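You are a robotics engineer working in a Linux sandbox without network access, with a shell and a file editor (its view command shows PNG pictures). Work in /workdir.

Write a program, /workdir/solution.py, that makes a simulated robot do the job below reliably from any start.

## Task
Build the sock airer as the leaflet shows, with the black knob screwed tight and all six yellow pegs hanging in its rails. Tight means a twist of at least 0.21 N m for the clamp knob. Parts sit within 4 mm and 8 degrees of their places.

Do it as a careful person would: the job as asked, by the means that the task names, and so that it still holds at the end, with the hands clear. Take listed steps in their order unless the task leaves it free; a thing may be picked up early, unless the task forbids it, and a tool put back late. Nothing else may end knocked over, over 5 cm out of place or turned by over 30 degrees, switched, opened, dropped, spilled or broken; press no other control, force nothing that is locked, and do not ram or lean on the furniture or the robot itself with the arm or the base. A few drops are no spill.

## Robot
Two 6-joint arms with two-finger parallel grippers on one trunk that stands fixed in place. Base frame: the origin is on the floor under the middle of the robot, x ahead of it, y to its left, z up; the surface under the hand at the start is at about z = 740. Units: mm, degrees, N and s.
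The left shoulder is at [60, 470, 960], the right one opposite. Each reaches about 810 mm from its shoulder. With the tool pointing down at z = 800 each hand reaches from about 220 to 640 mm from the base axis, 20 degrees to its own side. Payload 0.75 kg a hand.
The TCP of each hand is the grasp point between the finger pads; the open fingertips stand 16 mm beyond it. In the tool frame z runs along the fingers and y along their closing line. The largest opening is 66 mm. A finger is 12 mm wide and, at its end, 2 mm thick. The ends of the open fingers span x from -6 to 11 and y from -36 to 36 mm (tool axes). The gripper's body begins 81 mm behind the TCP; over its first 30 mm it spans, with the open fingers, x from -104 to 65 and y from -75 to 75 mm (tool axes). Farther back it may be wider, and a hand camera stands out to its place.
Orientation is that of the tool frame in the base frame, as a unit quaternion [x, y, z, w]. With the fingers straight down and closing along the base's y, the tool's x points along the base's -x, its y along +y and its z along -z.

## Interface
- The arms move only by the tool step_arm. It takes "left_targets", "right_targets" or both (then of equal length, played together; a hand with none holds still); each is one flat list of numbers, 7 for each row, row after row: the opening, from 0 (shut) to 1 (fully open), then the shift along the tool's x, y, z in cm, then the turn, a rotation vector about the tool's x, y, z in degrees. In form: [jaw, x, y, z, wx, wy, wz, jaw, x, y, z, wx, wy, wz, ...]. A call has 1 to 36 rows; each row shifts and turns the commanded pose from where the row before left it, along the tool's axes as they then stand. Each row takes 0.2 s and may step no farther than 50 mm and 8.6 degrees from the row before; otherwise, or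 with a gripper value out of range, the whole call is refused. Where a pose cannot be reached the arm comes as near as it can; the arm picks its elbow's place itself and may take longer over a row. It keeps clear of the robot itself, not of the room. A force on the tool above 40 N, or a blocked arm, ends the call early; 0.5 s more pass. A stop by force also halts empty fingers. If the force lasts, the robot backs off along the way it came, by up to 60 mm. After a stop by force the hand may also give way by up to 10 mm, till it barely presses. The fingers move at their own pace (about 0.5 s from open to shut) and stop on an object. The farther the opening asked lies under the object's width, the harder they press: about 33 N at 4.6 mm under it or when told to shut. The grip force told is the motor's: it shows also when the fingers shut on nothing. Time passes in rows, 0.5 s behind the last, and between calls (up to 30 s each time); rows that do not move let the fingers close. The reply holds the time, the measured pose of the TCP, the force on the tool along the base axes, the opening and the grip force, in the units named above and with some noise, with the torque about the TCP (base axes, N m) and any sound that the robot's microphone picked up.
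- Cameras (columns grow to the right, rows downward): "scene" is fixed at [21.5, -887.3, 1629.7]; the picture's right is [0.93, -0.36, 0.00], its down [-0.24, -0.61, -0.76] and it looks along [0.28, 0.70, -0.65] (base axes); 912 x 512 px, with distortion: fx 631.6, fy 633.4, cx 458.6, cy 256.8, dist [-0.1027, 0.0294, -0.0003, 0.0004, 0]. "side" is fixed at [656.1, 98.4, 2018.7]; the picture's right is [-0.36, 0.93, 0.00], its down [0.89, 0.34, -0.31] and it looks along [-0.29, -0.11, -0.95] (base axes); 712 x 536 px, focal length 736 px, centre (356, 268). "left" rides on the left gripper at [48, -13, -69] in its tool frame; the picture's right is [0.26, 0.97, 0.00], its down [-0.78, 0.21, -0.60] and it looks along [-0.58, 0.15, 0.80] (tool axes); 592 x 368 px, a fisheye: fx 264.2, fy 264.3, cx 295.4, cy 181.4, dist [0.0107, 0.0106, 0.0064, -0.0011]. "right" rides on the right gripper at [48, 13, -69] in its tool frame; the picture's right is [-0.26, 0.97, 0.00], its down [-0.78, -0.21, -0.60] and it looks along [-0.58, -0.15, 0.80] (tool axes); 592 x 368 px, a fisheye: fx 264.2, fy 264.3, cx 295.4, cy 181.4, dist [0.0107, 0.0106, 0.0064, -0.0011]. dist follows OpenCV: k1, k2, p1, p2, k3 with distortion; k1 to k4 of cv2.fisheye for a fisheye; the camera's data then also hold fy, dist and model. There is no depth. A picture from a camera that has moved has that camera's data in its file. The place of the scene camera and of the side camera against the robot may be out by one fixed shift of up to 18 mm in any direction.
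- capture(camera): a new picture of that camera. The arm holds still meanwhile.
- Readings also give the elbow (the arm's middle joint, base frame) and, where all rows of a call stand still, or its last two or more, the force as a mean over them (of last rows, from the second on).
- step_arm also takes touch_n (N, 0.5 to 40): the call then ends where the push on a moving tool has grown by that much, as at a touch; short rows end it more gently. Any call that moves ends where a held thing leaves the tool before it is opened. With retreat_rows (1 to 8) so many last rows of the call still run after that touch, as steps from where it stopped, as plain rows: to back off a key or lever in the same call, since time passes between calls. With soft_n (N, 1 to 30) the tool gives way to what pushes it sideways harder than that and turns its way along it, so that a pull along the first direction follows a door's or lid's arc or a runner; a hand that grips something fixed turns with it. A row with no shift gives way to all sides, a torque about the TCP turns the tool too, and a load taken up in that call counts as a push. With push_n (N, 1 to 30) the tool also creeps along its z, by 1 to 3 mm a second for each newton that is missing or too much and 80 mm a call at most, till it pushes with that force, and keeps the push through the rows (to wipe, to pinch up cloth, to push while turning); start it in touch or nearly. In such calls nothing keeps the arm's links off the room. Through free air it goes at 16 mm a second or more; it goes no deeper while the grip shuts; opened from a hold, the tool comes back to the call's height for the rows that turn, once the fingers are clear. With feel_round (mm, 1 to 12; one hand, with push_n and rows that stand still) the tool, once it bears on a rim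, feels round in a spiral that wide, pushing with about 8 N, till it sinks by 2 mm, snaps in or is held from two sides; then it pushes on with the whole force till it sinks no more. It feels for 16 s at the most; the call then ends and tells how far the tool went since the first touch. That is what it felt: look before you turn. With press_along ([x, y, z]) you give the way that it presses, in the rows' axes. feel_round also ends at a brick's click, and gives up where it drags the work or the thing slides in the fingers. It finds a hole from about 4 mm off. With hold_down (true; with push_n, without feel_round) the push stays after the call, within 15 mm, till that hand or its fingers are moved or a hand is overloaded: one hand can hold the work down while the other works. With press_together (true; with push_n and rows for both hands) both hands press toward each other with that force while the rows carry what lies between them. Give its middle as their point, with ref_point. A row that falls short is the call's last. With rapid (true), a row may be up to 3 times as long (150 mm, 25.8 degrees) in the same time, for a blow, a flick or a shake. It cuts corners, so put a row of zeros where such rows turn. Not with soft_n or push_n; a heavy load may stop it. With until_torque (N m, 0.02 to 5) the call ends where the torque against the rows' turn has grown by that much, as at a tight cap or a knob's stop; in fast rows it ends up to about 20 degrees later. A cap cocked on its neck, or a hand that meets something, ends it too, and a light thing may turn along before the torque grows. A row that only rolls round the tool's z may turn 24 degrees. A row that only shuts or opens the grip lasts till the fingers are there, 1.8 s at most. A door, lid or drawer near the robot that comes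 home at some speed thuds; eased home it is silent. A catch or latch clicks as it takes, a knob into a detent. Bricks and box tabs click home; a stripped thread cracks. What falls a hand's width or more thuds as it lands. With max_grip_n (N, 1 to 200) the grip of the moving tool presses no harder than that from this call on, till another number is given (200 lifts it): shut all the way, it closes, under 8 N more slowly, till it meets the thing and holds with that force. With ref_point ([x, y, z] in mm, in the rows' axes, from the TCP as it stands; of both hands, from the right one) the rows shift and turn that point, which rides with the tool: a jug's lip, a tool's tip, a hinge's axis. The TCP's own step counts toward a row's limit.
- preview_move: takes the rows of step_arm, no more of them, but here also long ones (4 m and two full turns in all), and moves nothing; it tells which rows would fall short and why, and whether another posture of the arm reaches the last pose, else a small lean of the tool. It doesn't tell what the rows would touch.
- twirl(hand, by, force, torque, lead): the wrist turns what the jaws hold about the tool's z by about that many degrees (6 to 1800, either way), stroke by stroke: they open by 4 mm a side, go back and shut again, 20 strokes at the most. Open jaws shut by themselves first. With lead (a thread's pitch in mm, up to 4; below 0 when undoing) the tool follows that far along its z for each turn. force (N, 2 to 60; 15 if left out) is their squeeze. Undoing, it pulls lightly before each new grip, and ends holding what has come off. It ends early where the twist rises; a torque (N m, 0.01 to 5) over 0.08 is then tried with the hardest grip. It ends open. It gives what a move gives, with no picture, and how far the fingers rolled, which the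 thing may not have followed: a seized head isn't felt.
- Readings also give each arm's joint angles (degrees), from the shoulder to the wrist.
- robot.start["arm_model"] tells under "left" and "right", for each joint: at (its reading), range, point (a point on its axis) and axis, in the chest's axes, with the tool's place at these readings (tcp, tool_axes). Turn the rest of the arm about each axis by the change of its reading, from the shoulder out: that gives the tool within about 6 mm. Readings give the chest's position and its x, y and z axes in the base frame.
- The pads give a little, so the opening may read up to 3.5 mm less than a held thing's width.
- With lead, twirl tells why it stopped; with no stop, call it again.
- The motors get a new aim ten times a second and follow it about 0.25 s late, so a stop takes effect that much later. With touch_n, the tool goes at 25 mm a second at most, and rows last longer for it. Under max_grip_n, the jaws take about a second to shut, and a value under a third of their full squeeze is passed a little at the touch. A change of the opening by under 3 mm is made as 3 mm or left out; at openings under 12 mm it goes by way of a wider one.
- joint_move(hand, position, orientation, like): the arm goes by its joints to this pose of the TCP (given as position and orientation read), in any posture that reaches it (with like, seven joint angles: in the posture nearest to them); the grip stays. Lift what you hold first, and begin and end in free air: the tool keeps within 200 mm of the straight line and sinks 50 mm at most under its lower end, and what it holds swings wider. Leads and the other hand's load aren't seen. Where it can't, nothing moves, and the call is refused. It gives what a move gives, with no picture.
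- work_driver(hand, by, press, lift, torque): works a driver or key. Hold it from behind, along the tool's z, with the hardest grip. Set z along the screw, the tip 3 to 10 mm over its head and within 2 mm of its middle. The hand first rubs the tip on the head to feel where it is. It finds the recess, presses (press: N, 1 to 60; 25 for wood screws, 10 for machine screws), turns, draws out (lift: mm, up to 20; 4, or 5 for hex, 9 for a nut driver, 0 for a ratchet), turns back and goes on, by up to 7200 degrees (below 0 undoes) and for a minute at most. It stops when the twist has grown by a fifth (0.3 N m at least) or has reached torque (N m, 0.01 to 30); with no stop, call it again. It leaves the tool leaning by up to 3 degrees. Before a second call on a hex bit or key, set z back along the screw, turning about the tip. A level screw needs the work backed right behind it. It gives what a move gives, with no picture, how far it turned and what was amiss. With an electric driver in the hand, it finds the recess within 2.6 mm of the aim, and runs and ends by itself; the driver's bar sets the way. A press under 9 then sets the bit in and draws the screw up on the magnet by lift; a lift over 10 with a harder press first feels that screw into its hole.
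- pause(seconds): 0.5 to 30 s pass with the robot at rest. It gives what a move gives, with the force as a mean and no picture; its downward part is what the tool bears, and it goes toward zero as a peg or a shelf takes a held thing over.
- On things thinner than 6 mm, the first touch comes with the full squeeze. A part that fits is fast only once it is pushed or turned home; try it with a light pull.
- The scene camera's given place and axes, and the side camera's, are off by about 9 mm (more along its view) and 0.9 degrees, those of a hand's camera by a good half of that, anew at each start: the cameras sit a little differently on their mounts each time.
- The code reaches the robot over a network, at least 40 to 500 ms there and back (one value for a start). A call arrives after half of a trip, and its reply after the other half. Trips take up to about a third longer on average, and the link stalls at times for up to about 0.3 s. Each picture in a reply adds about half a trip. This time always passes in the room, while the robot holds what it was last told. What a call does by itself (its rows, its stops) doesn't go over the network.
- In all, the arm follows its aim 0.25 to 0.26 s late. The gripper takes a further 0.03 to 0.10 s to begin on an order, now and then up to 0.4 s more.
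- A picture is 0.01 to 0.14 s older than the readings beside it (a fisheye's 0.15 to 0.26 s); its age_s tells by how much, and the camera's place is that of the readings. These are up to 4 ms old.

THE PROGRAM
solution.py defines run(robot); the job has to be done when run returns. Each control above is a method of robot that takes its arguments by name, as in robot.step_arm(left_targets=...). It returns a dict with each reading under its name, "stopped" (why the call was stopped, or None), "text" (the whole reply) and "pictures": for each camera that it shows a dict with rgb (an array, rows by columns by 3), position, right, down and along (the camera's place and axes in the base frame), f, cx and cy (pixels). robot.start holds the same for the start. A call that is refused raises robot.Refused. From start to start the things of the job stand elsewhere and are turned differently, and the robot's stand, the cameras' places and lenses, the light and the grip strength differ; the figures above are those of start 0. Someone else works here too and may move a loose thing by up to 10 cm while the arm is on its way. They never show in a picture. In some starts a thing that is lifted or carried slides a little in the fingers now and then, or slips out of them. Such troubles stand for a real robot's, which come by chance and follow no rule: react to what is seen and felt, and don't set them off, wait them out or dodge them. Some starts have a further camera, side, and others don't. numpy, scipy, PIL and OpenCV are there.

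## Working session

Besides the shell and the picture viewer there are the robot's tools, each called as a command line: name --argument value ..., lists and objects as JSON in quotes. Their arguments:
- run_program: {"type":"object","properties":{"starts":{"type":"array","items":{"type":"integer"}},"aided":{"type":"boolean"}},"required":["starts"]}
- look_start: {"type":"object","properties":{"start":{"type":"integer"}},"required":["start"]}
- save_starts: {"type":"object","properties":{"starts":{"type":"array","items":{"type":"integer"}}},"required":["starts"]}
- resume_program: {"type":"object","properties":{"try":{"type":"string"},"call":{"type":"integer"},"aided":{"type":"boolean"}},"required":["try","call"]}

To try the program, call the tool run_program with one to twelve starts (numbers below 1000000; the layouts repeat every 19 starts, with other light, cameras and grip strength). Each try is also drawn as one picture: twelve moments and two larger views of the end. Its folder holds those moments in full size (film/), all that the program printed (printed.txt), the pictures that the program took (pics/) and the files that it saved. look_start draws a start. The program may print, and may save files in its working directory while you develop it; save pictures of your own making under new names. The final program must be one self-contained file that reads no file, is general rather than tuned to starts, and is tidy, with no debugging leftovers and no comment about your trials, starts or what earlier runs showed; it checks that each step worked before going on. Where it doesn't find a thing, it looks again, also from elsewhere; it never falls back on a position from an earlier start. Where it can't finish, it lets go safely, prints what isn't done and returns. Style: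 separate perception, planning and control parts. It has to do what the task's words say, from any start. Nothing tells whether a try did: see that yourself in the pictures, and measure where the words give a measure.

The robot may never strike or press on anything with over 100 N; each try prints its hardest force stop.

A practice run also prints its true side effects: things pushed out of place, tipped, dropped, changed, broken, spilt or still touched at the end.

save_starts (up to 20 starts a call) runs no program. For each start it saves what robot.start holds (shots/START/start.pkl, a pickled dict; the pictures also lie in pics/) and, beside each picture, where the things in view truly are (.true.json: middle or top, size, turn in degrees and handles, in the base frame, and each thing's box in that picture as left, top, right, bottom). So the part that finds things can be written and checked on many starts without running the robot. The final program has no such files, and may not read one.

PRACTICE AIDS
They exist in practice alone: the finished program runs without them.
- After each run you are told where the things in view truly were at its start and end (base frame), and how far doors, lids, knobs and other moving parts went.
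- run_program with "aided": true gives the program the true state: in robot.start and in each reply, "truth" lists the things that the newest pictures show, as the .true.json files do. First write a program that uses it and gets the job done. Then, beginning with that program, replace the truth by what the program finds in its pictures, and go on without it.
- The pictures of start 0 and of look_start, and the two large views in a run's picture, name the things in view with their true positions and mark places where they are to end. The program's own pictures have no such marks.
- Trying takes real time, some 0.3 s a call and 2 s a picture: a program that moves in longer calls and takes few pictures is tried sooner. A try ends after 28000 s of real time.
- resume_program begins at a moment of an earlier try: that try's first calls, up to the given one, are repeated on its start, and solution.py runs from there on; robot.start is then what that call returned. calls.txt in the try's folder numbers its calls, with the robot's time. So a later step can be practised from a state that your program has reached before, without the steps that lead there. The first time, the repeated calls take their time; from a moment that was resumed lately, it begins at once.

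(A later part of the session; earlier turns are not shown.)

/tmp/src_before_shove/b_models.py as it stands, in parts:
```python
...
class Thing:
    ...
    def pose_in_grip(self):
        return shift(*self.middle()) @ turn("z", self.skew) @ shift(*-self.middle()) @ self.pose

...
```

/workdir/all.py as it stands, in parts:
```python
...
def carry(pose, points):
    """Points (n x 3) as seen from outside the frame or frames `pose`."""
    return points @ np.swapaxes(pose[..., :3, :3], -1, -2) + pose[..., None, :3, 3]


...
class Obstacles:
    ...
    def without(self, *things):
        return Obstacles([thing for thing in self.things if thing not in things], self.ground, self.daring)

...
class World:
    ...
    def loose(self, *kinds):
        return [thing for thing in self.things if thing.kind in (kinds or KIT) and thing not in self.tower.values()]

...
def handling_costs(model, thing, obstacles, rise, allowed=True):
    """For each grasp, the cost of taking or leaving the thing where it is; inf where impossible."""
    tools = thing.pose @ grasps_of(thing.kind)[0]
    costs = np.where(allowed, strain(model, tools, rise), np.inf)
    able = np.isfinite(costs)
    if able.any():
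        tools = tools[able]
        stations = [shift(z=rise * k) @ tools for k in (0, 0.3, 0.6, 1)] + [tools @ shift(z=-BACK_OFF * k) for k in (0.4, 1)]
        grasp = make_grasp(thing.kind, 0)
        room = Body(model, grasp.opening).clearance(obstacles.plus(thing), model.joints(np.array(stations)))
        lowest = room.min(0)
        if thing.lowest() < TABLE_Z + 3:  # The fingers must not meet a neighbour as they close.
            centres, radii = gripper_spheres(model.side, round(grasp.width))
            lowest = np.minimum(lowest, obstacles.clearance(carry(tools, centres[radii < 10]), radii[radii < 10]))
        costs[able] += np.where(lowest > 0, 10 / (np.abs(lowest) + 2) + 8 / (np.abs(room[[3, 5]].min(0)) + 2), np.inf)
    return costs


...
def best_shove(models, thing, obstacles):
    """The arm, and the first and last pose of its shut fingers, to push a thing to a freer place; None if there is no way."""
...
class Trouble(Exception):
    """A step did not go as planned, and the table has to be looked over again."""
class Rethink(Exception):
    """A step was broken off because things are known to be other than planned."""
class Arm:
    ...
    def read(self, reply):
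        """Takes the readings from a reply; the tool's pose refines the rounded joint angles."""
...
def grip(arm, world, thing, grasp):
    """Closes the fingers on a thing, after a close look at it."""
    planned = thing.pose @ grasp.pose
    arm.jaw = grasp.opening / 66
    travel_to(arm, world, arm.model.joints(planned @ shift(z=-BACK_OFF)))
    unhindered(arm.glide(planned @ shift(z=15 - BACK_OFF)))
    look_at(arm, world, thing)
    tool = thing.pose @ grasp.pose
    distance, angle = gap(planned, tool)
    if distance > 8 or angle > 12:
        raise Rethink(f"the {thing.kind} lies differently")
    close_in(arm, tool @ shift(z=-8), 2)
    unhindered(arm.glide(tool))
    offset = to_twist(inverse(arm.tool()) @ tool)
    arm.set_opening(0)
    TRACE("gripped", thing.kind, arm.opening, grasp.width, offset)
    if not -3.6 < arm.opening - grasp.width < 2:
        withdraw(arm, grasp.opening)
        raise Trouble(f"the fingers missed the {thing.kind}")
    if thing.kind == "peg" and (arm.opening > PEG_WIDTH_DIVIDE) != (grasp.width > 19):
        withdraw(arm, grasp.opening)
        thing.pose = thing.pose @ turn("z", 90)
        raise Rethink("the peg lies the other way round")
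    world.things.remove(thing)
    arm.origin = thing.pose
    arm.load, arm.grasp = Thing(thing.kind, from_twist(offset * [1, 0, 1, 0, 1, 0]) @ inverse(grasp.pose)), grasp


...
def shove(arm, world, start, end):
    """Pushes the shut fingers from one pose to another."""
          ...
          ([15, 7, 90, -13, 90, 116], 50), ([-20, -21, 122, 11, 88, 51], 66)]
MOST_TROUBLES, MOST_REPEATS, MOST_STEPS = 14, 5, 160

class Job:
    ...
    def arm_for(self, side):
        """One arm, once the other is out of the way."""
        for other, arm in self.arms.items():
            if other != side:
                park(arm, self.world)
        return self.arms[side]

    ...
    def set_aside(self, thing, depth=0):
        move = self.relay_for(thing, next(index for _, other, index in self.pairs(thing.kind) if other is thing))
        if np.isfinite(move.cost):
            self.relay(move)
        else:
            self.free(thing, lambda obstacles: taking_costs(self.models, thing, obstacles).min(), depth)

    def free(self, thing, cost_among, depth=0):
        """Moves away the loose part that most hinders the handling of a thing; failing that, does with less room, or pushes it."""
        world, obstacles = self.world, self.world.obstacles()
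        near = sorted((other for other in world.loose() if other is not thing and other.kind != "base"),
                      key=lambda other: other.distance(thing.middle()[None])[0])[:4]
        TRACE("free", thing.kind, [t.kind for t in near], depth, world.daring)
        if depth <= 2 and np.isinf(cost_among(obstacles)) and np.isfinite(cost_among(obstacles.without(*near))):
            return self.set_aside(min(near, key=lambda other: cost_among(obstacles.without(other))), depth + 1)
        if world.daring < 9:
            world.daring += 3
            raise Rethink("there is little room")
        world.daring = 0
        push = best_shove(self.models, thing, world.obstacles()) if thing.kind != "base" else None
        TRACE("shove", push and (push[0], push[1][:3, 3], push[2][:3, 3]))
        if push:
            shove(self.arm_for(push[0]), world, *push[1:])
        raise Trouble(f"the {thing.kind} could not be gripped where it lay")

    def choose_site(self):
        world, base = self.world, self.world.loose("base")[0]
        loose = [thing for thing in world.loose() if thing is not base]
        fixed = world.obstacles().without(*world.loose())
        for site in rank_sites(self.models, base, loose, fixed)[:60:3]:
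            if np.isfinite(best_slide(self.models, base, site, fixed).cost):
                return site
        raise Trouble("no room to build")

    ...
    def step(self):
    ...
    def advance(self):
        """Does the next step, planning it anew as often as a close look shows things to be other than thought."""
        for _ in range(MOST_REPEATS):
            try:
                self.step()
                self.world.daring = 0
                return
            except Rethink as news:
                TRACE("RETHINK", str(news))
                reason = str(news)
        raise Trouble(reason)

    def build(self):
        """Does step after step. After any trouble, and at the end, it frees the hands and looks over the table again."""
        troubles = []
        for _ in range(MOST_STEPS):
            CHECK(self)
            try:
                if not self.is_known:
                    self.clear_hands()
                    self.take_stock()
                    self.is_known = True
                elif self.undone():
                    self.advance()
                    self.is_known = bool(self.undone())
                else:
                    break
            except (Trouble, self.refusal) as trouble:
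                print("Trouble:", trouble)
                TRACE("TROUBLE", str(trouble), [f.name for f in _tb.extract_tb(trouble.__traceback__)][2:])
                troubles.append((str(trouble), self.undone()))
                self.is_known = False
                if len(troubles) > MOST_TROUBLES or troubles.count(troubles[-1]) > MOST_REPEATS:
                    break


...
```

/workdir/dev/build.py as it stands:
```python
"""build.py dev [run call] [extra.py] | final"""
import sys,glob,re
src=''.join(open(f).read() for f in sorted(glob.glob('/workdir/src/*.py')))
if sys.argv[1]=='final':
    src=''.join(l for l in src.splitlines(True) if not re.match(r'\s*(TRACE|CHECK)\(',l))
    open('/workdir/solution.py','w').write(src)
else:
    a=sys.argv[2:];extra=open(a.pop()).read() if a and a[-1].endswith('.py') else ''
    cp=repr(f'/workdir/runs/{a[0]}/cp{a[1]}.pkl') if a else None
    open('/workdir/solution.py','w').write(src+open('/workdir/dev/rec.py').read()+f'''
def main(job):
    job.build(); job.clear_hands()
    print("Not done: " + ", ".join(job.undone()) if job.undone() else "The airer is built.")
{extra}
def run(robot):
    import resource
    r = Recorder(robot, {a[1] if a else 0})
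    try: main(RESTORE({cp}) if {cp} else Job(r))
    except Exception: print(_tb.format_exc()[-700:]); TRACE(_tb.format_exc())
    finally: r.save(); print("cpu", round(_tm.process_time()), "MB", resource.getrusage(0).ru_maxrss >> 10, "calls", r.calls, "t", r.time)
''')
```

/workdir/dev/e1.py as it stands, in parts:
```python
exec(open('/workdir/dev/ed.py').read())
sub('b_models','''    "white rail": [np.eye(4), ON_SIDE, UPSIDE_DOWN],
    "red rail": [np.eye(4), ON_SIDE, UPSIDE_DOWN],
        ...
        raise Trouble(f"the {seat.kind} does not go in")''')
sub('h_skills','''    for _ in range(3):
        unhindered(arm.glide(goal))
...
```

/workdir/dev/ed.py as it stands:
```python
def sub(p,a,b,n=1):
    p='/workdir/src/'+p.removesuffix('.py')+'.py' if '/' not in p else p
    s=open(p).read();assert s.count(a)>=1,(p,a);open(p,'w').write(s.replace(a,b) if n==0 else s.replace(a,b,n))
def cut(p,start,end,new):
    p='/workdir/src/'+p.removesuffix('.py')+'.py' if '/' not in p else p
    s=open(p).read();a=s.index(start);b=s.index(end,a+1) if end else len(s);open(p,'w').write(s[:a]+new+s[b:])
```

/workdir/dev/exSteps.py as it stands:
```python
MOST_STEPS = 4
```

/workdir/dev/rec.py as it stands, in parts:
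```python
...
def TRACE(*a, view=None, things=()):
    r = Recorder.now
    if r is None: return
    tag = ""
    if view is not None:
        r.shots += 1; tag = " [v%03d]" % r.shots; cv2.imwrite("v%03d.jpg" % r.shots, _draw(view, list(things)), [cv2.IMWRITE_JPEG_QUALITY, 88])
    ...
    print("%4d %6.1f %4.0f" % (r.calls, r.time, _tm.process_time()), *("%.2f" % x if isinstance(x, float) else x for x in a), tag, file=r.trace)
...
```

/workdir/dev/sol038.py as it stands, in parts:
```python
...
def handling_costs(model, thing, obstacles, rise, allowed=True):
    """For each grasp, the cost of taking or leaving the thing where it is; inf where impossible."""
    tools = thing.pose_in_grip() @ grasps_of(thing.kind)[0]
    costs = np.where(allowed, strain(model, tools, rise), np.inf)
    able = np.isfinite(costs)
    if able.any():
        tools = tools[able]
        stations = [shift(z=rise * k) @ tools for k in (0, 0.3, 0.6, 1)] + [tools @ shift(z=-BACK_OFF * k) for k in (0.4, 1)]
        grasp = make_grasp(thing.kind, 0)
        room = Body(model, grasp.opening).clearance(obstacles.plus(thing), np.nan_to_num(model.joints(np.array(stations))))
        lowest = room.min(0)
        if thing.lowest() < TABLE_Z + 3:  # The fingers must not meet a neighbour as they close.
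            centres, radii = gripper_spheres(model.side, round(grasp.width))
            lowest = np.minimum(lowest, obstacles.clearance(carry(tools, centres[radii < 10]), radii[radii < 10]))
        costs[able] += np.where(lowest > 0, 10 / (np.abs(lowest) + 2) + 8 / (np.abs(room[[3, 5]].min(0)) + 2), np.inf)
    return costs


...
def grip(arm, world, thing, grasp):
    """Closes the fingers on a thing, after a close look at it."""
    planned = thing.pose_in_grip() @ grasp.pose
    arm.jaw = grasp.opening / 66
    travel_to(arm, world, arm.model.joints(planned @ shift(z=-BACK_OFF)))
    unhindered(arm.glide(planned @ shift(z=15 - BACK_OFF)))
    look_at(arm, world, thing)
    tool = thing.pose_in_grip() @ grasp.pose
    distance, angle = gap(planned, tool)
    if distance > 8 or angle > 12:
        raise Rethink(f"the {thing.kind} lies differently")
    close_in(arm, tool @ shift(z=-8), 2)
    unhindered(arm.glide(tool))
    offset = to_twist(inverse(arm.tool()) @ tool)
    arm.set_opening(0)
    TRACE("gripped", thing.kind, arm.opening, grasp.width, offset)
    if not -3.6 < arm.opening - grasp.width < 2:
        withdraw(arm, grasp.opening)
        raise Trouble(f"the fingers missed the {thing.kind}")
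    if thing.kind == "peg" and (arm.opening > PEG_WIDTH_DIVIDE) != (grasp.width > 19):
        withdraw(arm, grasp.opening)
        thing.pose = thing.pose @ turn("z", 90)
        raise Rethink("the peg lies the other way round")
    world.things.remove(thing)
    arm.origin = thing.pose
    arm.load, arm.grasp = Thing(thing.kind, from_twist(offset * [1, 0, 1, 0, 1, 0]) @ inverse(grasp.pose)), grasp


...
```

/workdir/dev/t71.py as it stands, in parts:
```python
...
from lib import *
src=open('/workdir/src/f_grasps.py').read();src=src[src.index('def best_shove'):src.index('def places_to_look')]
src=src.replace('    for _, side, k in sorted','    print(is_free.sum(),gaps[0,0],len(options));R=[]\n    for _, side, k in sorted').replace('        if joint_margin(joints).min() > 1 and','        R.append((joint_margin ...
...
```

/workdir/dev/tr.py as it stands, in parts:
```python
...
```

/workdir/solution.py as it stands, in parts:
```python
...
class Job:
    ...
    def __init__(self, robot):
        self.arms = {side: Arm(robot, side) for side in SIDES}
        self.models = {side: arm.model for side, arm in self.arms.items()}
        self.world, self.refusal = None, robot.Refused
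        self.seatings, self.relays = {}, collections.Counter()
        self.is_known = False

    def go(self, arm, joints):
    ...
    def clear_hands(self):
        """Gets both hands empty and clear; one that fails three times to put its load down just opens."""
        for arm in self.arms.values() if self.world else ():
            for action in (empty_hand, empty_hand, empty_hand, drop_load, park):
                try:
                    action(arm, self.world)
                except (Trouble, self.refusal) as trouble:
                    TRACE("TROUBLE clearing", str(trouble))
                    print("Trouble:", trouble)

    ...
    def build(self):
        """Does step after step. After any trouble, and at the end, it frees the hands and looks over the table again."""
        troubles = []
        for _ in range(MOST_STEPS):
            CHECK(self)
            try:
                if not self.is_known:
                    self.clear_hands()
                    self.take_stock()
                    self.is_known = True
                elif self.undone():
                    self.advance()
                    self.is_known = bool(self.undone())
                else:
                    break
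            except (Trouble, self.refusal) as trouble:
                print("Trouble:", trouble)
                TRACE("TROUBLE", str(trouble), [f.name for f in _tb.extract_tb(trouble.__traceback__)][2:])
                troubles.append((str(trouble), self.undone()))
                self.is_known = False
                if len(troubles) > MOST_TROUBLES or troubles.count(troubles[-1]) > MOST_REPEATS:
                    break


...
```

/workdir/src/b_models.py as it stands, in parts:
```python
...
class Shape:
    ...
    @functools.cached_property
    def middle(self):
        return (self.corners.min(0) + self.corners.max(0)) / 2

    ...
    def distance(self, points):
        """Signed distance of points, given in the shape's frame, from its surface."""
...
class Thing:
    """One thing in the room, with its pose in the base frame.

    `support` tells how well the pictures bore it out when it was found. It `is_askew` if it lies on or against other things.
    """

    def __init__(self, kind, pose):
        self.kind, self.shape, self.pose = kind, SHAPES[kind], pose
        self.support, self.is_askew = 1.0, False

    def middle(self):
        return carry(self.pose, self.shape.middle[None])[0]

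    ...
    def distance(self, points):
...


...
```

```bash
cd /workdir/dev; export OMP_NUM_THREADS=1; cut -c1-150 ../view/sim5.txt | tail -32; timeout 560 python sim.py 8 9 10 11 12 13 14 15 16 17 18 | sed -E 's/[lr][0-9]+\/[0-9]+//g'
```

```text
relay for peg 11 [410. -41.] 17.7 left [504. 126.]
relay for peg 11 [ 675. -187.] inf None None
direct post 1 [ 496. -212.] 8.3 right
relay for peg 11 [ 675. -187.] inf None None
direct hub 2 [510. -87.] 19.8 right
relay for hub 2 [510. -87.] 17.0 right [ 552. -318.]
relay for peg 11 [ 675. -187.] inf None None
direct hub 2 [ 552. -318.] 7.8 right
relay for peg 11 [ 675. -187.] inf None None
direct white rail 3 [402. 287.] 6.1 left
relay for peg 11 [ 675. -187.] inf None None
direct red rail 4 [459. 186.] 8.8 left
direct disc 5 [558. 366.] 6.0 left
direct knob 6 [300. 222.] 5.8 left
direct peg 12 [492. 336.] 5.1 left
direct peg 7 [ 438. -120.] 5.5 right
direct peg 10 [426. 360.] 5.5 left
direct peg 9 [504. 126.] 6.6 left
direct peg 8 [ 380. -307.] 7.5 right
direct peg 11 [ 675. -187.] inf left
relay for peg 11 [ 675. -187.] inf None None
free peg [] 0 0
direct peg 11 [ 675. -187.] inf left
relay for peg 11 [ 675. -187.] inf None None
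free peg [] 0 3
direct peg 11 [ 675. -187.] inf left
relay for peg 11 [ 675. -187.] inf None None
free peg [] 0 6
direct peg 11 [ 675. -187.] inf left
relay for peg 11 [ 675. -187.] inf None None
free peg [] 0 9
shove None
8 [50. 50.] site [372.  36.] 60 57s  ~knob ~disc slide ~peg ~peg ~peg ~peg POST HUB WHIT RED  DISC KNOB PEG PEG PEG PEG PEG PEG
9 [-50.  50.] site [276.  12.] 165 53s  ~disc slide ~peg POST HUB WHIT RED  DISC KNOB PEG PEG PEG PEG PEG PEG
10 [ 50. -50.] site [384. -84.] 165 39s  ~knob ~disc slide ~peg ~peg ~peg POST ~peg HUB ~whit WHIT ~red  RED  DISC KNOB PEG PEG PEG PEG PEG PEG
11 [  0. 100.] site [324.  60.] 60 48s  ~peg ~disc slide ~peg ~peg ~peg POST HUB WHIT RED  DISC KNOB PEG PEG PEG PEG PEG PEG
12 [ 0. 50.] site [336.  36.] 60 51s  ~peg ~knob slide ~peg ~peg POST HUB WHIT RED  DISC KNOB PEG PEG PEG PEG PEG PEG
13 [0. 0.] site [324.  48.] 60 57s  ~disc slide ~peg ~peg ~peg POST HUB WHIT RED  DISC KNOB PEG PEG PEG PEG PEG PEG
14 [  0. 150.] site [420. 168.] 60 58s  slide ~peg ~peg ~peg ~peg ~disc ~knob ~post POST ~hub HUB WHIT RED  DISC KNOB PEG PEG PEG PEG PEG PEG
15 [ 50. -50.] site [384. -84.] 165 65s  ~peg ~knob slide ~peg POST HUB ~whit WHIT ~red  RED  DISC KNOB PEG PEG PEG PEG PEG PEG
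16 [0. 0.] site [336. -36.] 75 38s  ~peg ~disc slide ~peg POST HUB WHIT RED  DISC KNOB PEG PEG PEG PEG PEG PEG
17 [0. 0.] site [336. -36.] 75 28s  ~peg ~knob slide ~peg POST HUB WHIT RED  DISC KNOB PEG PEG PEG PEG PEG PEG
18 [  0. -50.] site [336. -48.] 165 25s  ~knob ~disc slide ~peg POST HUB WHIT RED  DISC KNOB PEG PEG PEG PEG PEG PEG
```

```bash
cd /workdir/dev; export OMP_NUM_THREADS=1; python - <<'E'
exec(open('ed.py').read())
old=open('/tmp/src_before_shove/b_models.py').read()
a=old.index('    `support` tells how well');b=old.index('    def middle(self):\n        return carry(self.pose')
cut('b_models','''    `support` tells how well''','''    def middle(self):
        return carry(self.pose''',old[a:b])
sub('f_grasps','tools = thing.pose @ grasps_of','tools = thing.pose_in_grip() @ grasps_of')
sub('h_skills','planned = thing.pose @ grasp.pose','planned = thing.pose_in_grip() @ grasp.pose')
sub('h_skills','tool = thing.pose @ grasp.pose','tool = thing.pose_in_grip() @ grasp.pose')
cut('j_job','''    def free(self''','''    def choose_site''','''    def free(self, thing, cost_among, depth=0):
        """Makes a thing possible to handle: by moving a part that hinders, by a skewed grip, with less spare room, or by a push."""
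        world, obstacles = self.world, self.world.obstacles()
        near = sorted((other for other in world.loose() if other is not thing and other.kind != "base"),
                      key=lambda other: other.distance(thing.middle()[None])[0])[:4]
        TRACE("free", thing.kind, [t.kind for t in near], depth, world.daring, thing.skew)
        if np.isfinite(cost_among(obstacles.without(*near))):
            if depth <= 2 and np.isinf(cost_among(obstacles)):
                return self.set_aside(min(near, key=lambda other: cost_among(obstacles.without(other))), depth + 1)
        elif not thing.skew and thing.kind != "base":
            for thing.skew in (15, -15, 25, -25, 0):
                if thing.skew and np.isfinite(cost_among(obstacles.without(*near))):
                    raise Rethink(f"the {thing.kind} cannot be gripped squarely")
        if world.daring < 9:
            world.daring += 3
            raise Rethink("there is little room")
        world.daring = thing.skew = 0
        push = best_shove(self.models, thing, world.obstacles()) if thing.kind != "base" else None
        TRACE("shove", push and (push[0], push[1][:3, 3], push[2][:3, 3]))
        if push:
            shove(self.arm_for(push[0]), world, *push[1:])
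        raise Trouble(f"the {thing.kind} could not be gripped where it lay")

''')
sub('j_job','MOST_TROUBLES, MOST_REPEATS, MOST_STEPS = 14, 5, 160','MOST_TROUBLES, MOST_REPEATS, MOST_RETHINKS, MOST_STEPS = 14, 5, 8, 160')
cut('j_job','''        for _ in range(MOST_REPEATS):''','''    def build(self)''','''        for _ in range(MOST_RETHINKS):
            try:
                self.step()
                self.world.daring = 0
                return
            except Rethink as news:
                TRACE("RETHINK", str(news))
                print("Planning anew:", news)
        raise Trouble("the plan keeps changing")

''')
E
grep -n "pose_in_grip\|skew\b" ../src/*.py | cut -c1-150; python sim.py 5 | sed -E 's/[lr][0-9]+\/[0-9]+//g'; cd ..; python dev/build.py dev 039_start63 127 dev/exSteps.py; grep -n "def RESTORE" -A12 dev/rec.py
```

```text
../src/b_models.py:220:    `support` tells how well the pictures bore it out when it was found. It `is_askew` if it lies on or against other
../src/b_models.py:221:    things. Where it cannot be gripped squarely, the closing fingers are left to turn it by `skew`.
../src/b_models.py:226:        self.support, self.is_askew, self.skew = 1.0, False, 0
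../src/b_models.py:228:    def pose_in_grip(self):
../src/b_models.py:229:        return shift(*self.middle()) @ turn("z", self.skew) @ shift(*-self.middle()) @ self.pose
../src/d_finding.py:171:    def poses_askew(self, kind, known, foreign, count):
../src/d_finding.py:310:def fit_askew(views, thing, others):
../src/d_finding.py:315:    thing.is_askew, views, to_middle = True, best_views(views, thing, 6, others), shift(*thing.shape.middle)
../src/d_finding.py:331:    candidates = Votes(views, 4.0, 160, known, sight_up_to).poses_askew(kind, known, foreign, 10)
../src/d_finding.py:332:    rated = [(score, fit_askew(views, Thing(kind, pose), known)) for score, pose in candidates]
../src/d_watching.py:22:    lying = [thing for thing in things if not thing.is_askew]
../src/d_watching.py:44:        return freedom(fitted, shift(*fitted.middle()), [4, 4, 1.5, 3, 3, 8] if thing.is_askew else [4, 4, 0.5, 0.2, 0.2, 8])
../src/f_grasps.py:68:    tools = thing.pose_in_grip() @ grasps_of(thing.kind)[0]
../src/h_skills.py:79:    planned = thing.pose_in_grip() @ grasp.pose
../src/h_skills.py:84:    tool = thing.pose_in_grip() @ grasp.pose
../src/j_job.py:122:        TRACE("free", thing.kind, [t.kind for t in near], depth, world.daring, thing.skew)
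../src/j_job.py:126:        elif not thing.skew and thing.kind != "base":
../src/j_job.py:127:            for thing.skew in (15, -15, 25, -25, 0):
../src/j_job.py:128:                if thing.skew and np.isfinite(cost_among(obstacles.without(*near))):
../src/j_job.py:133:        world.daring = thing.skew = 0
5 [ 0. 50.] site [324.  36.] 60 43s  ~peg ~peg ~knob ~disc slide ~peg POST ~hub HUB WHIT RED  DISC KNOB PEG PEG PEG PEG PEG DARE ~peg ~peg ~peg ~peg PEG
71:def RESTORE(path): return _U(open(path, "rb")).load()
72-def shoulder_torque(arm):
73-    return float(np.cross((arm.reading[:3, 3] - SHOULDERS[arm.side]) / 1000, arm.force) @ -turn("z", arm.joints[0])[:3, 1])
```

resume_program --try "039_start63" --call 127

```text
start 63: the program ran to its end; ended at 572 s after 73 calls; force stops 0; side effects: none; picture: runs/040_start63/film.png
truly, at the start (base frame, mm): airer base middle [482.0, 1.0, 765.0], turned 89.0 degrees; airer post middle [545.0, -265.0, 847.0], turned -109.0 degrees; square hub middle [574.0, -164.0, 746.0], turned 109.0 degrees; white rail middle [447.0, 167.0, 749.0], turned -14.0 degrees; red rail middle [464.0, 301.0, 749.0], turned 170.0 degrees; sock peg middle [472.0, -336.0, 773.0], turned -8.0 degrees; sock peg middle [588.0, 48.0, 773.0], turned -74.0 degrees; sock peg middle [705.0, -259.0, 773.0], turned -5.0 degrees; sock peg middle [465.0, -298.0, 773.0], turned 70.0 degrees; sock peg middle [400.0, -343.0, 773.0], turned 15.0 degrees; sock peg middle [484.0, -152.0, 773.0], turned -28.0 degrees; round clamp disc middle [354.0, 35.0, 745.0], turned -20.0 degrees; clamp knob middle [352.0, -90.0, 751.0], turned 97.0 degrees; peg block middle [405.0, -195.0, 758.0], turned -90.0 degrees; roller cover middle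 [460.0, -415.0, 793.0], turned 90.0 degrees; post block middle [545.0, -265.0, 760.0], turned -109.0 degrees
truly, at the end (base frame, mm): airer base middle [482.0, 1.0, 765.0], turned 89.0 degrees; airer post middle [545.0, -265.0, 847.0], turned -109.0 degrees; square hub middle [574.0, -164.0, 746.0], turned 109.0 degrees; white rail middle [447.0, 167.0, 749.0], turned -14.0 degrees; red rail middle [464.0, 301.0, 749.0], turned 170.0 degrees; sock peg middle [472.0, -336.0, 773.0], turned -8.0 degrees; sock peg middle [588.0, 48.0, 773.0], turned -74.0 degrees; sock peg middle [705.0, -259.0, 773.0], turned -5.0 degrees; sock peg middle [465.0, -298.0, 773.0], turned 70.0 degrees; sock peg middle [400.0, -343.0, 773.0], turned 15.0 degrees; sock peg middle [484.0, -152.0, 773.0], turned -28.0 degrees; round clamp disc middle [649.0, -374.0, 745.0], turned -77.0 degrees; clamp knob middle [582.0, -394.0, 756.0], turned -143.0 degrees; spool middle [430.0, -510.0, 781.0], turned 90.0 degrees; roller cover middle [460.0, -415.0, 793.0], turned 90.0 degrees; roller handle middle [540.0, -500.0, 831.0], turned -90.0 degrees
Planning anew: there is little room
Planning anew: the knob cannot be gripped squarely
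Planning anew: there is little room
Planning anew: there is little room
Trouble: the knob could not be gripped where it lay
Not done: base, post, hub, white rail, red rail, disc, knob, tightening, peg, peg, peg, peg, peg, peg
cpu 43 MB 250 calls 200 t 571.8
```

```bash
cd /workdir; export OMP_NUM_THREADS=1; python dev/tr.py 040_start63 0 1400 'shove|stock|gripped|down|relay for|look at|says' 200 20
```

```text
127 relay for disc 5 [364.76 51.29] 15.17 right [648. -378.]
130 look at disc 0.67 [3.13 3.06 0.53 -0.01 -0. 0. ] [v001]
133 gripped disc 48.40 49.50 [0.86 0.76 0.24 -0.21 0.07 0.35]
139 down [1.94 2.03 2.03 0.44 -0.61 -0.01]
143 look at disc 0.56 [0.58 0.64 0.18 -0. 0.04 -0. ] [v003]
143 relay for knob 6 [360.32 -97.67] inf None None
143 relay for knob 6 [360.32 -97.67] inf None None
143 RETHINK the knob cannot be gripped squarely
143 relay for knob 6 [360.32 -97.67] inf None None
143 relay for knob 6 [360.32 -97.67] inf None None
143 relay for knob 6 [360.32 -97.67] inf None None
143 shove ('right', array([337.47, -111.89, 764.11]), array([380.6 , -68.76, 764.11]))
148 TROUBLE the knob could not be gripped where it lay ['step', 'place_base', 'set_aside', 'free']
182 stock [] [] [('base', [482.0, 0.0, 766.0], 0, 1.0), ('hub', [574.0, -165.0, 746.0], 19, 1.0), ('red rail', [464.0, 301.0, 749.0], 170, 1.0), ('white rail', [447.0, 167.0, 749.0], 166, 1.0), ('post', [
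182 relay for knob 6 [401.73 -78.16] 31.64 right [588.51 -404.87]
185 look at knob 0.58 [0.75 0.3 1.62 0.04 -1.16 -0. ] [v004]
188 gripped knob 30.70 31 [-0.98 0.44 -1.14 -0.06 -0.13 0.03]
195 down [-0.77 0.99 0.04 0.1 0.12 0.07]
199 look at knob 0.63 [0.34 0.14 1.64 -0.01 1.73 -0. ] [v006]
```

```bash
cd /workdir; export OMP_NUM_THREADS=1; python - <<'E'
exec(open('dev/ed.py').read())
sub('j_job','''        self.world, self.refusal = None, robot.Refused
        self.seatings, self.relays = {}, collections.Counter()
        self.is_known = False
''','''        self.world, self.is_known = None, False
        self.seatings, self.relays = {}, collections.Counter()
        # The last three come of pictures that show too little to compute with.
        self.setbacks = (Trouble, robot.Refused, ValueError, LookupError, cv2.error)
''')
sub('j_job','except (Trouble, self.refusal) as','except self.setbacks as',0)
sub('j_job','''[f.name for f in _tb.extract_tb(trouble.__traceback__)][2:])''','''type(trouble).__name__, [f.name for f in _tb.extract_tb(trouble.__traceback__)][2:])''')
sub('j_job','''                TRACE("RETHINK", str(news))
''','''                TRACE("RETHINK", str(news))
''')
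E
python dev/build.py dev; python -c "import ast;ast.parse(open('solution.py').read())"; du -sh runs; df -h . | tail -1
```

```text
9.2G	runs
/dev/vda        252G   12G   70G  15% /
```

run_program --starts '[80,82,83,84,85,86,88,90,94]'

```text
start 80: the program ran to its end; ended at 1233 s after 522 calls; force stops 0; side effects: none; picture: runs/041_start80/film.png
truly, at the start (base frame, mm): airer base middle [485.0, -42.0, 765.0], turned -80.0 degrees; airer post middle [465.0, -331.0, 847.0], turned -111.0 degrees; square hub middle [520.0, -223.0, 746.0], turned -104.0 degrees; white rail middle [413.0, 140.0, 749.0], turned -4.0 degrees; red rail middle [522.0, 232.0, 749.0], turned 2.0 degrees; sock peg middle [282.0, -354.0, 773.0], turned 87.0 degrees; sock peg middle [589.0, -284.0, 773.0], turned 137.0 degrees; sock peg middle [285.0, -276.0, 773.0], turned -87.0 degrees; sock peg middle [323.0, -121.0, 773.0], turned -179.0 degrees; sock peg middle [337.0, -429.0, 773.0], turned -112.0 degrees; sock peg middle [346.0, -364.0, 773.0], turned 85.0 degrees; round clamp disc middle [311.0, 43.0, 745.0], turned 89.0 degrees; clamp knob middle [361.0, -55.0, 751.0], turned 44.0 degrees; peg block middle [355.0, -245.0, 758.0], turned -90.0 degrees; roller cover middle [410.0, -465.0, 793.0], turned 90.0 degrees; post block middle [465.0, -331.0, 760.0], turned -111.0 degrees
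truly, at the end (base frame, mm): airer base middle [343.0, -57.0, 765.0], turned -105.0 degrees; airer post middle [343.0, -57.0, 857.0], turned -105.0 degrees; square hub middle [343.0, -58.0, 912.0], turned -17.0 degrees; white rail middle [343.0, -57.0, 927.0], turned -17.0 degrees; red rail middle [343.0, -57.0, 927.0], turned -108.0 degrees; sock peg middle [369.0, 23.0, 919.0], turned -108.0 degrees; sock peg middle [449.0, -90.0, 919.0], turned 163.0 degrees; sock peg middle [283.0, -40.0, 919.0], turned -17.0 degrees; sock peg middle [236.0, -26.0, 919.0], turned -17.0 degrees; sock peg middle [316.0, -139.0, 919.0], turned 72.0 degrees; sock peg middle [402.0, -76.0, 919.0], turned 163.0 degrees; round clamp disc middle [342.0, -58.0, 941.0], turned 148.0 degrees; clamp knob middle [343.0, -57.0, 957.0], turned 27.0 degrees; roller cover middle [410.0, -465.0, 793.0], turned 90.0 degrees; spool middle [380.0, -560.0, 781.0], turned 90.0 degrees; roller handle middle [490.0, -550.0, 831.0], turned -90.0 degrees
truly, parts that move: door lever turns from 0 (shut) to 40 (open) degrees: -0 at the start, -0 to -0 on the way, -0 at the end
Trouble: the base is not where it was
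The airer is built.
cpu 171 MB 288 calls 522 t 1232.9

start 82: the program ran to its end; ended at 1398 s after 569 calls; force stops 0; side effects: none; picture: runs/041_start82/film.png
truly, at the start (base frame, mm): airer base middle [482.0, 1.0, 765.0], turned 89.0 degrees; airer post middle [546.0, -265.0, 847.0], turned -109.0 degrees; square hub middle [574.0, -164.0, 746.0], turned 109.0 degrees; white rail middle [447.0, 167.0, 749.0], turned -14.0 degrees; red rail middle [464.0, 301.0, 749.0], turned 170.0 degrees; sock peg middle [473.0, -336.0, 773.0], turned -8.0 degrees; sock peg middle [588.0, 48.0, 773.0], turned -74.0 degrees; sock peg middle [706.0, -259.0, 773.0], turned -5.0 degrees; sock peg middle [465.0, -298.0, 773.0], turned 70.0 degrees; sock peg middle [400.0, -343.0, 773.0], turned 16.0 degrees; sock peg middle [484.0, -152.0, 773.0], turned -28.0 degrees; round clamp disc middle [354.0, 35.0, 745.0], turned -20.0 degrees; clamp knob middle [352.0, -90.0, 751.0], turned 97.0 degrees; peg block middle [405.0, -195.0, 758.0], turned -90.0 degrees; roller cover middle [460.0, -415.0, 793.0], turned 90.0 degrees; post block middle [546.0, -265.0, 760.0], turned -109.0 degrees
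truly, at the end (base frame, mm): airer base middle [366.0, -57.0, 765.0], turned 75.0 degrees; airer post middle [366.0, -56.0, 857.0], turned -17.0 degrees; square hub middle [366.0, -56.0, 912.0], turned 160.0 degrees; white rail middle [366.0, -56.0, 927.0], turned -21.0 degrees; red rail middle [366.0, -56.0, 927.0], turned -111.0 degrees; sock peg middle [308.0, -34.0, 919.0], turned 158.0 degrees; sock peg middle [396.0, 23.0, 919.0], turned 69.0 degrees; sock peg middle [471.0, -96.0, 919.0], turned -21.0 degrees; sock peg middle [336.0, -136.0, 919.0], turned 70.0 degrees; sock peg middle [262.0, -16.0, 919.0], turned -21.0 degrees; sock peg middle [425.0, -79.0, 919.0], turned -21.0 degrees; round clamp disc middle [366.0, -57.0, 941.0], turned -93.0 degrees; clamp knob middle [366.0, -56.0, 957.0], turned 119.0 degrees; spool middle [430.0, -510.0, 781.0], turned 90.0 degrees; roller cover middle [460.0, -415.0, 793.0], turned 90.0 degrees; roller handle middle [540.0, -500.0, 831.0], turned -90.0 degrees
Planning anew: the peg cannot be gripped squarely
The airer is built.
cpu 132 MB 297 calls 569 t 1397.4

start 83: the program ran to its end; ended at 1443 s after 625 calls; force stops 0; side effects: none; picture: runs/041_start83/film.png
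truly, at the start (base frame, mm): airer base middle [461.0, 60.0, 765.0], turned -100.0 degrees; airer post middle [500.0, -205.0, 847.0], turned -90.0 degrees; square hub middle [462.0, -118.0, 746.0], turned 70.0 degrees; white rail middle [412.0, 246.0, 749.0], turned 1.0 degrees; red rail middle [459.0, 178.0, 749.0], turned -1.0 degrees; sock peg middle [301.0, 5.0, 773.0], turned 48.0 degrees; sock peg middle [617.0, -231.0, 773.0], turned -95.0 degrees; sock peg middle [504.0, -285.0, 773.0], turned 179.0 degrees; sock peg middle [380.0, -256.0, 773.0], turned 54.0 degrees; sock peg middle [545.0, -126.0, 773.0], turned 109.0 degrees; sock peg middle [423.0, -192.0, 773.0], turned 134.0 degrees; round clamp disc middle [326.0, 112.0, 745.0], turned 118.0 degrees; clamp knob middle [317.0, 185.0, 751.0], turned 8.0 degrees; clothes brush middle [335.0, -760.0, 795.0], turned -10.0 degrees; sticky roll middle [350.0, -860.0, 780.0], turned 90.0 degrees; roller stand middle [450.0, -660.0, 767.0], turned -90.0 degrees
truly, at the end (base frame, mm): airer base middle [319.0, 41.0, 765.0], turned -122.0 degrees; airer post middle [319.0, 41.0, 857.0], turned -32.0 degrees; square hub middle [319.0, 41.0, 912.0], turned -34.0 degrees; white rail middle [319.0, 41.0, 927.0], turned 56.0 degrees; red rail middle [319.0, 41.0, 927.0], turned 146.0 degrees; sock peg middle [248.0, 88.0, 919.0], turned -34.0 degrees; sock peg middle [284.0, -11.0, 919.0], turned -124.0 degrees; sock peg middle [256.0, -52.0, 919.0], turned -124.0 degrees; sock peg middle [382.0, 133.0, 919.0], turned 56.0 degrees; sock peg middle [389.0, -7.0, 919.0], turned -34.0 degrees; sock peg middle [354.0, 92.0, 919.0], turned 55.0 degrees; round clamp disc middle [318.0, 41.0, 941.0], turned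 129.0 degrees; clamp knob middle [319.0, 41.0, 957.0], turned -75.0 degrees; spool middle [380.0, -460.0, 781.0], turned 90.0 degrees; roller cover middle [410.0, -365.0, 793.0], turned 90.0 degrees; roller handle middle [490.0, -450.0, 831.0], turned -90.0 degrees
truly, parts that move: light switch rocker turns from -7 (shut) to 7 (open) degrees: 7 at the start, 7 to 7 on the way, 7 at the end
The airer is built.
cpu 156 MB 288 calls 625 t 1442.6

start 84: the program ran to its end; ended at 1294 s after 570 calls; force stops 0; side effects: none; picture: runs/041_start84/film.png
truly, at the start (base frame, mm): airer base middle [511.0, 30.0, 765.0], turned -85.0 degrees; airer post middle [567.0, -252.0, 847.0], turned -84.0 degrees; square hub middle [560.0, -107.0, 746.0], turned 46.0 degrees; white rail middle [451.0, 277.0, 749.0], turned -11.0 degrees; red rail middle [515.0, 181.0, 749.0], turned -171.0 degrees; sock peg middle [400.0, -316.0, 773.0], turned -161.0 degrees; sock peg middle [382.0, 200.0, 773.0], turned -38.0 degrees; sock peg middle [476.0, -167.0, 773.0], turned 136.0 degrees; sock peg middle [351.0, -74.0, 773.0], turned -16.0 degrees; sock peg middle [456.0, -264.0, 773.0], turned -26.0 degrees; sock peg middle [493.0, -76.0, 773.0], turned 102.0 degrees; round clamp disc middle [353.0, 108.0, 745.0], turned 83.0 degrees; clamp knob middle [359.0, 27.0, 751.0], turned -122.0 degrees; peg block middle [383.0, -157.0, 758.0], turned -98.0 degrees; roller cover middle [460.0, -365.0, 793.0], turned 90.0 degrees; post block middle [567.0, -252.0, 760.0], turned -84.0 degrees
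truly, at the end (base frame, mm): airer base middle [372.0, 48.0, 765.0], turned -125.0 degrees; airer post middle [372.0, 48.0, 857.0], turned -35.0 degrees; square hub middle [372.0, 48.0, 912.0], turned 53.0 degrees; white rail middle [372.0, 48.0, 927.0], turned 53.0 degrees; red rail middle [372.0, 48.0, 927.0], turned -37.0 degrees; sock peg middle [440.0, -3.0, 919.0], turned -36.0 degrees; sock peg middle [304.0, 99.0, 919.0], turned -37.0 degrees; sock peg middle [335.0, -2.0, 919.0], turned -127.0 degrees; sock peg middle [439.0, 137.0, 919.0], turned -127.0 degrees; sock peg middle [409.0, 97.0, 919.0], turned 53.0 degrees; sock peg middle [305.0, -41.0, 919.0], turned 53.0 degrees; round clamp disc middle [372.0, 48.0, 941.0], turned -52.0 degrees; clamp knob middle [372.0, 48.0, 957.0], turned -31.0 degrees; spool middle [430.0, -460.0, 781.0], turned 90.0 degrees; end cap middle [380.0, -550.0, 748.0], turned 90.0 degrees; roller cover middle [460.0, -365.0, 793.0], turned 90.0 degrees
Planning anew: the peg lies differently
The airer is built.
cpu 148 MB 300 calls 570 t 1293.9

start 85: the program ran to its end; ended at 1229 s after 578 calls; force stops 0; side effects: none; picture: runs/041_start85/film.png
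truly, at the start (base frame, mm): airer base middle [433.0, 49.0, 765.0], turned -99.0 degrees; airer post middle [475.0, -223.0, 847.0], turned -83.0 degrees; square hub middle [484.0, -81.0, 746.0], turned -74.0 degrees; white rail middle [360.0, 294.0, 749.0], turned -35.0 degrees; red rail middle [363.0, 159.0, 749.0], turned 1.0 degrees; sock peg middle [355.0, -286.0, 773.0], turned -166.0 degrees; sock peg middle [569.0, -288.0, 773.0], turned 167.0 degrees; sock peg middle [317.0, 116.0, 773.0], turned 173.0 degrees; sock peg middle [397.0, -186.0, 773.0], turned 36.0 degrees; sock peg middle [370.0, -248.0, 773.0], turned 12.0 degrees; sock peg middle [417.0, -141.0, 773.0], turned 169.0 degrees; round clamp disc middle [304.0, -27.0, 745.0], turned -175.0 degrees; clamp knob middle [393.0, -85.0, 751.0], turned 119.0 degrees; peg block middle [305.0, -145.0, 758.0], turned -90.0 degrees; post block middle [475.0, -223.0, 760.0], turned -83.0 degrees; roller cover middle [360.0, -365.0, 793.0], turned 90.0 degrees
truly, at the end (base frame, mm): airer base middle [283.0, 15.0, 765.0], turned -106.0 degrees; airer post middle [283.0, 15.0, 857.0], turned -106.0 degrees; square hub middle [283.0, 15.0, 912.0], turned -20.0 degrees; white rail middle [283.0, 15.0, 927.0], turned 161.0 degrees; red rail middle [283.0, 16.0, 927.0], turned 70.0 degrees; sock peg middle [177.0, 52.0, 919.0], turned -20.0 degrees; sock peg middle [389.0, -22.0, 919.0], turned 159.0 degrees; sock peg middle [311.0, 95.0, 919.0], turned -110.0 degrees; sock peg middle [254.0, -64.0, 919.0], turned 70.0 degrees; sock peg middle [224.0, 36.0, 919.0], turned 161.0 degrees; sock peg middle [341.0, -5.0, 919.0], turned 160.0 degrees; round clamp disc middle [283.0, 15.0, 941.0], turned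 -150.0 degrees; clamp knob middle [283.0, 16.0, 957.0], turned 93.0 degrees; spool middle [330.0, -460.0, 781.0], turned 90.0 degrees; roller handle middle [440.0, -450.0, 831.0], turned -90.0 degrees; roller cover middle [360.0, -365.0, 793.0], turned 90.0 degrees
The airer is built.
cpu 135 MB 291 calls 578 t 1229.3

start 86: the program ran to its end; ended at 1519 s after 692 calls; force stops 0; side effects: none; picture: runs/041_start86/film.png
truly, at the start (base frame, mm): airer base middle [508.0, -53.0, 765.0], turned -171.0 degrees; airer post middle [555.0, -277.0, 847.0], turned -88.0 degrees; square hub middle [542.0, -373.0, 746.0], turned -123.0 degrees; white rail middle [534.0, 197.0, 749.0], turned 166.0 degrees; red rail middle [474.0, 96.0, 749.0], turned -3.0 degrees; sock peg middle [506.0, -184.0, 773.0], turned 21.0 degrees; sock peg middle [482.0, -184.0, 748.0], turned 149.0 degrees; sock peg middle [360.0, -386.0, 773.0], turned 10.0 degrees; sock peg middle [409.0, -363.0, 773.0], turned 26.0 degrees; sock peg middle [616.0, -199.0, 773.0], turned 110.0 degrees; sock peg middle [623.0, -335.0, 773.0], turned 51.0 degrees; round clamp disc middle [353.0, -19.0, 745.0], turned -178.0 degrees; clamp knob middle [375.0, -113.0, 751.0], turned 148.0 degrees; peg block middle [405.0, -245.0, 758.0], turned -90.0 degrees; post block middle [555.0, -277.0, 760.0], turned -88.0 degrees; roller cover middle [460.0, -465.0, 793.0], turned 90.0 degrees
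truly, at the end (base frame, mm): airer base middle [370.0, -84.0, 765.0], turned 164.0 degrees; airer post middle [369.0, -83.0, 857.0], turned -17.0 degrees; square hub middle [369.0, -84.0, 912.0], turned -107.0 degrees; white rail middle [370.0, -84.0, 927.0], turned 163.0 degrees; red rail middle [370.0, -84.0, 927.0], turned 73.0 degrees; sock peg middle [477.0, -116.0, 919.0], turned -17.0 degrees; sock peg middle [429.0, -101.0, 919.0], turned -17.0 degrees; sock peg middle [262.0, -52.0, 919.0], turned 163.0 degrees; sock peg middle [346.0, -165.0, 919.0], turned 73.0 degrees; sock peg middle [310.0, -66.0, 919.0], turned 163.0 degrees; sock peg middle [394.0, -3.0, 919.0], turned 74.0 degrees; round clamp disc middle [369.0, -84.0, 941.0], turned 62.0 degrees; clamp knob middle [369.0, -83.0, 957.0], turned 54.0 degrees; roller cover middle [460.0, -465.0, 793.0], turned 90.0 degrees; spool middle [430.0, -560.0, 781.0], turned 90.0 degrees; roller handle middle [540.0, -550.0, 831.0], turned -90.0 degrees
truly, parts that move: door lever turns from 0 (shut) to 40 (open) degrees: -0 at the start, -0 to -0 on the way, -0 at the end
Trouble: the red rail has slipped out of the fingers
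The airer is built.
cpu 189 MB 559 calls 692 t 1519.3

start 88: the program ran to its end; ended at 1405 s after 656 calls; force stops 0; side effects: none; picture: runs/041_start88/film.png
truly, at the start (base frame, mm): airer base middle [475.0, 20.0, 765.0], turned 3.0 degrees; airer post middle [464.0, -225.0, 847.0], turned -86.0 degrees; square hub middle [495.0, -95.0, 746.0], turned -86.0 degrees; white rail middle [412.0, 237.0, 749.0], turned 7.0 degrees; red rail middle [440.0, 180.0, 749.0], turned 1.0 degrees; sock peg middle [357.0, 54.0, 773.0], turned -136.0 degrees; sock peg middle [436.0, -87.0, 773.0], turned -159.0 degrees; sock peg middle [665.0, -257.0, 773.0], turned -78.0 degrees; sock peg middle [517.0, 124.0, 773.0], turned -113.0 degrees; sock peg middle [477.0, -332.0, 773.0], turned -155.0 degrees; sock peg middle [555.0, -85.0, 773.0], turned -173.0 degrees; round clamp disc middle [368.0, 333.0, 745.0], turned -145.0 degrees; clamp knob middle [303.0, 96.0, 751.0], turned -79.0 degrees; peg block middle [355.0, -145.0, 758.0], turned -90.0 degrees; post block middle [464.0, -225.0, 760.0], turned -86.0 degrees; roller cover middle [410.0, -365.0, 793.0], turned 90.0 degrees
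truly, at the end (base frame, mm): airer base middle [323.0, 46.0, 765.0], turned -31.0 degrees; airer post middle [323.0, 46.0, 857.0], turned -122.0 degrees; square hub middle [324.0, 46.0, 912.0], turned -34.0 degrees; white rail middle [324.0, 46.0, 927.0], turned -124.0 degrees; red rail middle [324.0, 46.0, 927.0], turned 145.0 degrees; sock peg middle [254.0, 94.0, 919.0], turned 145.0 degrees; sock peg middle [262.0, -47.0, 919.0], turned -123.0 degrees; sock peg middle [386.0, 139.0, 919.0], turned -124.0 degrees; sock peg middle [358.0, 98.0, 919.0], turned -124.0 degrees; sock peg middle [394.0, -2.0, 919.0], turned -35.0 degrees; sock peg middle [289.0, -5.0, 919.0], turned -122.0 degrees; round clamp disc middle [324.0, 46.0, 941.0], turned -44.0 degrees; clamp knob middle [323.0, 46.0, 957.0], turned 145.0 degrees; spool middle [380.0, -460.0, 781.0], turned 90.0 degrees; roller cover middle [410.0, -365.0, 793.0], turned 90.0 degrees; roller handle middle [490.0, -450.0, 831.0], turned -90.0 degrees
truly, parts that move: light switch rocker turns from -7 (shut) to 7 (open) degrees: 7 at the start, 7 to 7 on the way, 7 at the end
The airer is built.
cpu 138 MB 296 calls 656 t 1405.3

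start 90: the program ran to its end; ended at 1624 s after 726 calls; force stops 0; side effects: none; picture: runs/041_start90/film.png
truly, at the start (base frame, mm): airer base middle [453.0, 125.0, 765.0], turned -91.0 degrees; airer post middle [470.0, -135.0, 847.0], turned -87.0 degrees; square hub middle [517.0, -26.0, 746.0], turned -111.0 degrees; white rail middle [434.0, 312.0, 749.0], turned 172.0 degrees; red rail middle [460.0, 425.0, 749.0], turned -34.0 degrees; sock peg middle [469.0, -208.0, 773.0], turned -51.0 degrees; sock peg middle [609.0, -95.0, 773.0], turned 14.0 degrees; sock peg middle [288.0, 94.0, 773.0], turned 100.0 degrees; sock peg middle [556.0, 80.0, 773.0], turned -47.0 degrees; sock peg middle [289.0, -40.0, 773.0], turned -14.0 degrees; sock peg middle [441.0, 9.0, 773.0], turned -21.0 degrees; round clamp disc middle [326.0, 213.0, 745.0], turned 80.0 degrees; clamp knob middle [494.0, 237.0, 751.0], turned -105.0 degrees; peg block middle [355.0, -45.0, 758.0], turned -90.0 degrees; post block middle [470.0, -135.0, 760.0], turned -87.0 degrees; roller cover middle [410.0, -265.0, 793.0], turned 90.0 degrees
truly, at the end (base frame, mm): airer base middle [409.0, 155.0, 765.0], turned -124.0 degrees; airer post middle [409.0, 155.0, 857.0], turned -35.0 degrees; square hub middle [409.0, 155.0, 912.0], turned -128.0 degrees; white rail middle [409.0, 155.0, 927.0], turned -127.0 degrees; red rail middle [409.0, 155.0, 927.0], turned 144.0 degrees; sock peg middle [478.0, 106.0, 919.0], turned -37.0 degrees; sock peg middle [342.0, 65.0, 919.0], turned 53.0 degrees; sock peg middle [340.0, 204.0, 919.0], turned -36.0 degrees; sock peg middle [476.0, 245.0, 919.0], turned 53.0 degrees; sock peg middle [372.0, 106.0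, 919.0], turned -127.0 degrees; sock peg middle [446.0, 205.0, 919.0], turned 53.0 degrees; round clamp disc middle [409.0, 155.0, 941.0], turned 76.0 degrees; clamp knob middle [409.0, 155.0, 957.0], turned 39.0 degrees; end cap middle [330.0, -450.0, 748.0], turned 90.0 degrees; spool middle [380.0, -360.0, 781.0], turned 90.0 degrees; clothes brush middle [335.0, -660.0, 795.0], turned -10.0 degrees
truly, parts that move: light switch rocker turns from -7 (shut) to 7 (open) degrees: 7 at the start, 7 to 7 on the way, 7 at the end
Trouble: something lies under the post
The airer is built.
cpu 171 MB 294 calls 726 t 1624.0

start 94: the program ran to its end; ended at 1264 s after 563 calls; force stops 0; side effects: none; picture: runs/041_start94/film.png
truly, at the start (base frame, mm): airer base middle [474.0, -18.0, 765.0], turned -75.0 degrees; airer post middle [502.0, -286.0, 847.0], turned -118.0 degrees; square hub middle [478.0, -174.0, 746.0], turned 3.0 degrees; white rail middle [459.0, 146.0, 749.0], turned -3.0 degrees; red rail middle [380.0, 237.0, 749.0], turned 25.0 degrees; sock peg middle [291.0, 103.0, 773.0], turned 167.0 degrees; sock peg middle [512.0, -403.0, 773.0], turned 2.0 degrees; sock peg middle [463.0, -408.0, 773.0], turned 179.0 degrees; sock peg middle [423.0, -248.0, 773.0], turned 8.0 degrees; sock peg middle [336.0, -145.0, 773.0], turned -8.0 degrees; sock peg middle [350.0, -380.0, 773.0], turned 83.0 degrees; round clamp disc middle [332.0, 6.0, 745.0], turned -29.0 degrees; clamp knob middle [329.0, -67.0, 751.0], turned 75.0 degrees; peg block middle [355.0, -245.0, 758.0], turned -90.0 degrees; post block middle [502.0, -286.0, 760.0], turned -118.0 degrees; roller cover middle [410.0, -465.0, 793.0], turned 90.0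 degrees
truly, at the end (base frame, mm): airer base middle [317.0, -55.0, 765.0], turned -31.0 degrees; airer post middle [317.0, -55.0, 857.0], turned -121.0 degrees; square hub middle [317.0, -56.0, 912.0], turned 55.0 degrees; white rail middle [317.0, -56.0, 927.0], turned -35.0 degrees; red rail middle [317.0, -56.0, 927.0], turned -125.0 degrees; sock peg middle [226.0, 9.0, 919.0], turned -35.0 degrees; sock peg middle [267.0, -20.0, 919.0], turned 145.0 degrees; sock peg middle [408.0, -121.0, 919.0], turned -34.0 degrees; sock peg middle [367.0, -92.0, 919.0], turned 145.0 degrees; sock peg middle [269.0, -126.0, 919.0], turned -123.0 degrees; sock peg middle [365.0, 14.0, 919.0], turned -124.0 degrees; round clamp disc middle [317.0, -56.0, 941.0], turned -12.0 degrees; clamp knob middle [317.0, -55.0, 957.0], turned 41.0 degrees; roller cover middle [410.0, -465.0, 793.0], turned 90.0 degrees; spool middle [380.0, -560.0, 781.0], turned 90.0 degrees; roller handle middle [490.0, -550.0, 831.0], turned -90.0 degrees
truly, parts that move: door lever turns from 0 (shut) to 40 (open) degrees: -0 at the start, -0 to -0 on the way, -0 at the end
Planning anew: the red rail lies differently
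Trouble: the red rail is not where it was
The airer is built.
cpu 171 MB 294 calls 563 t 1264.0
```

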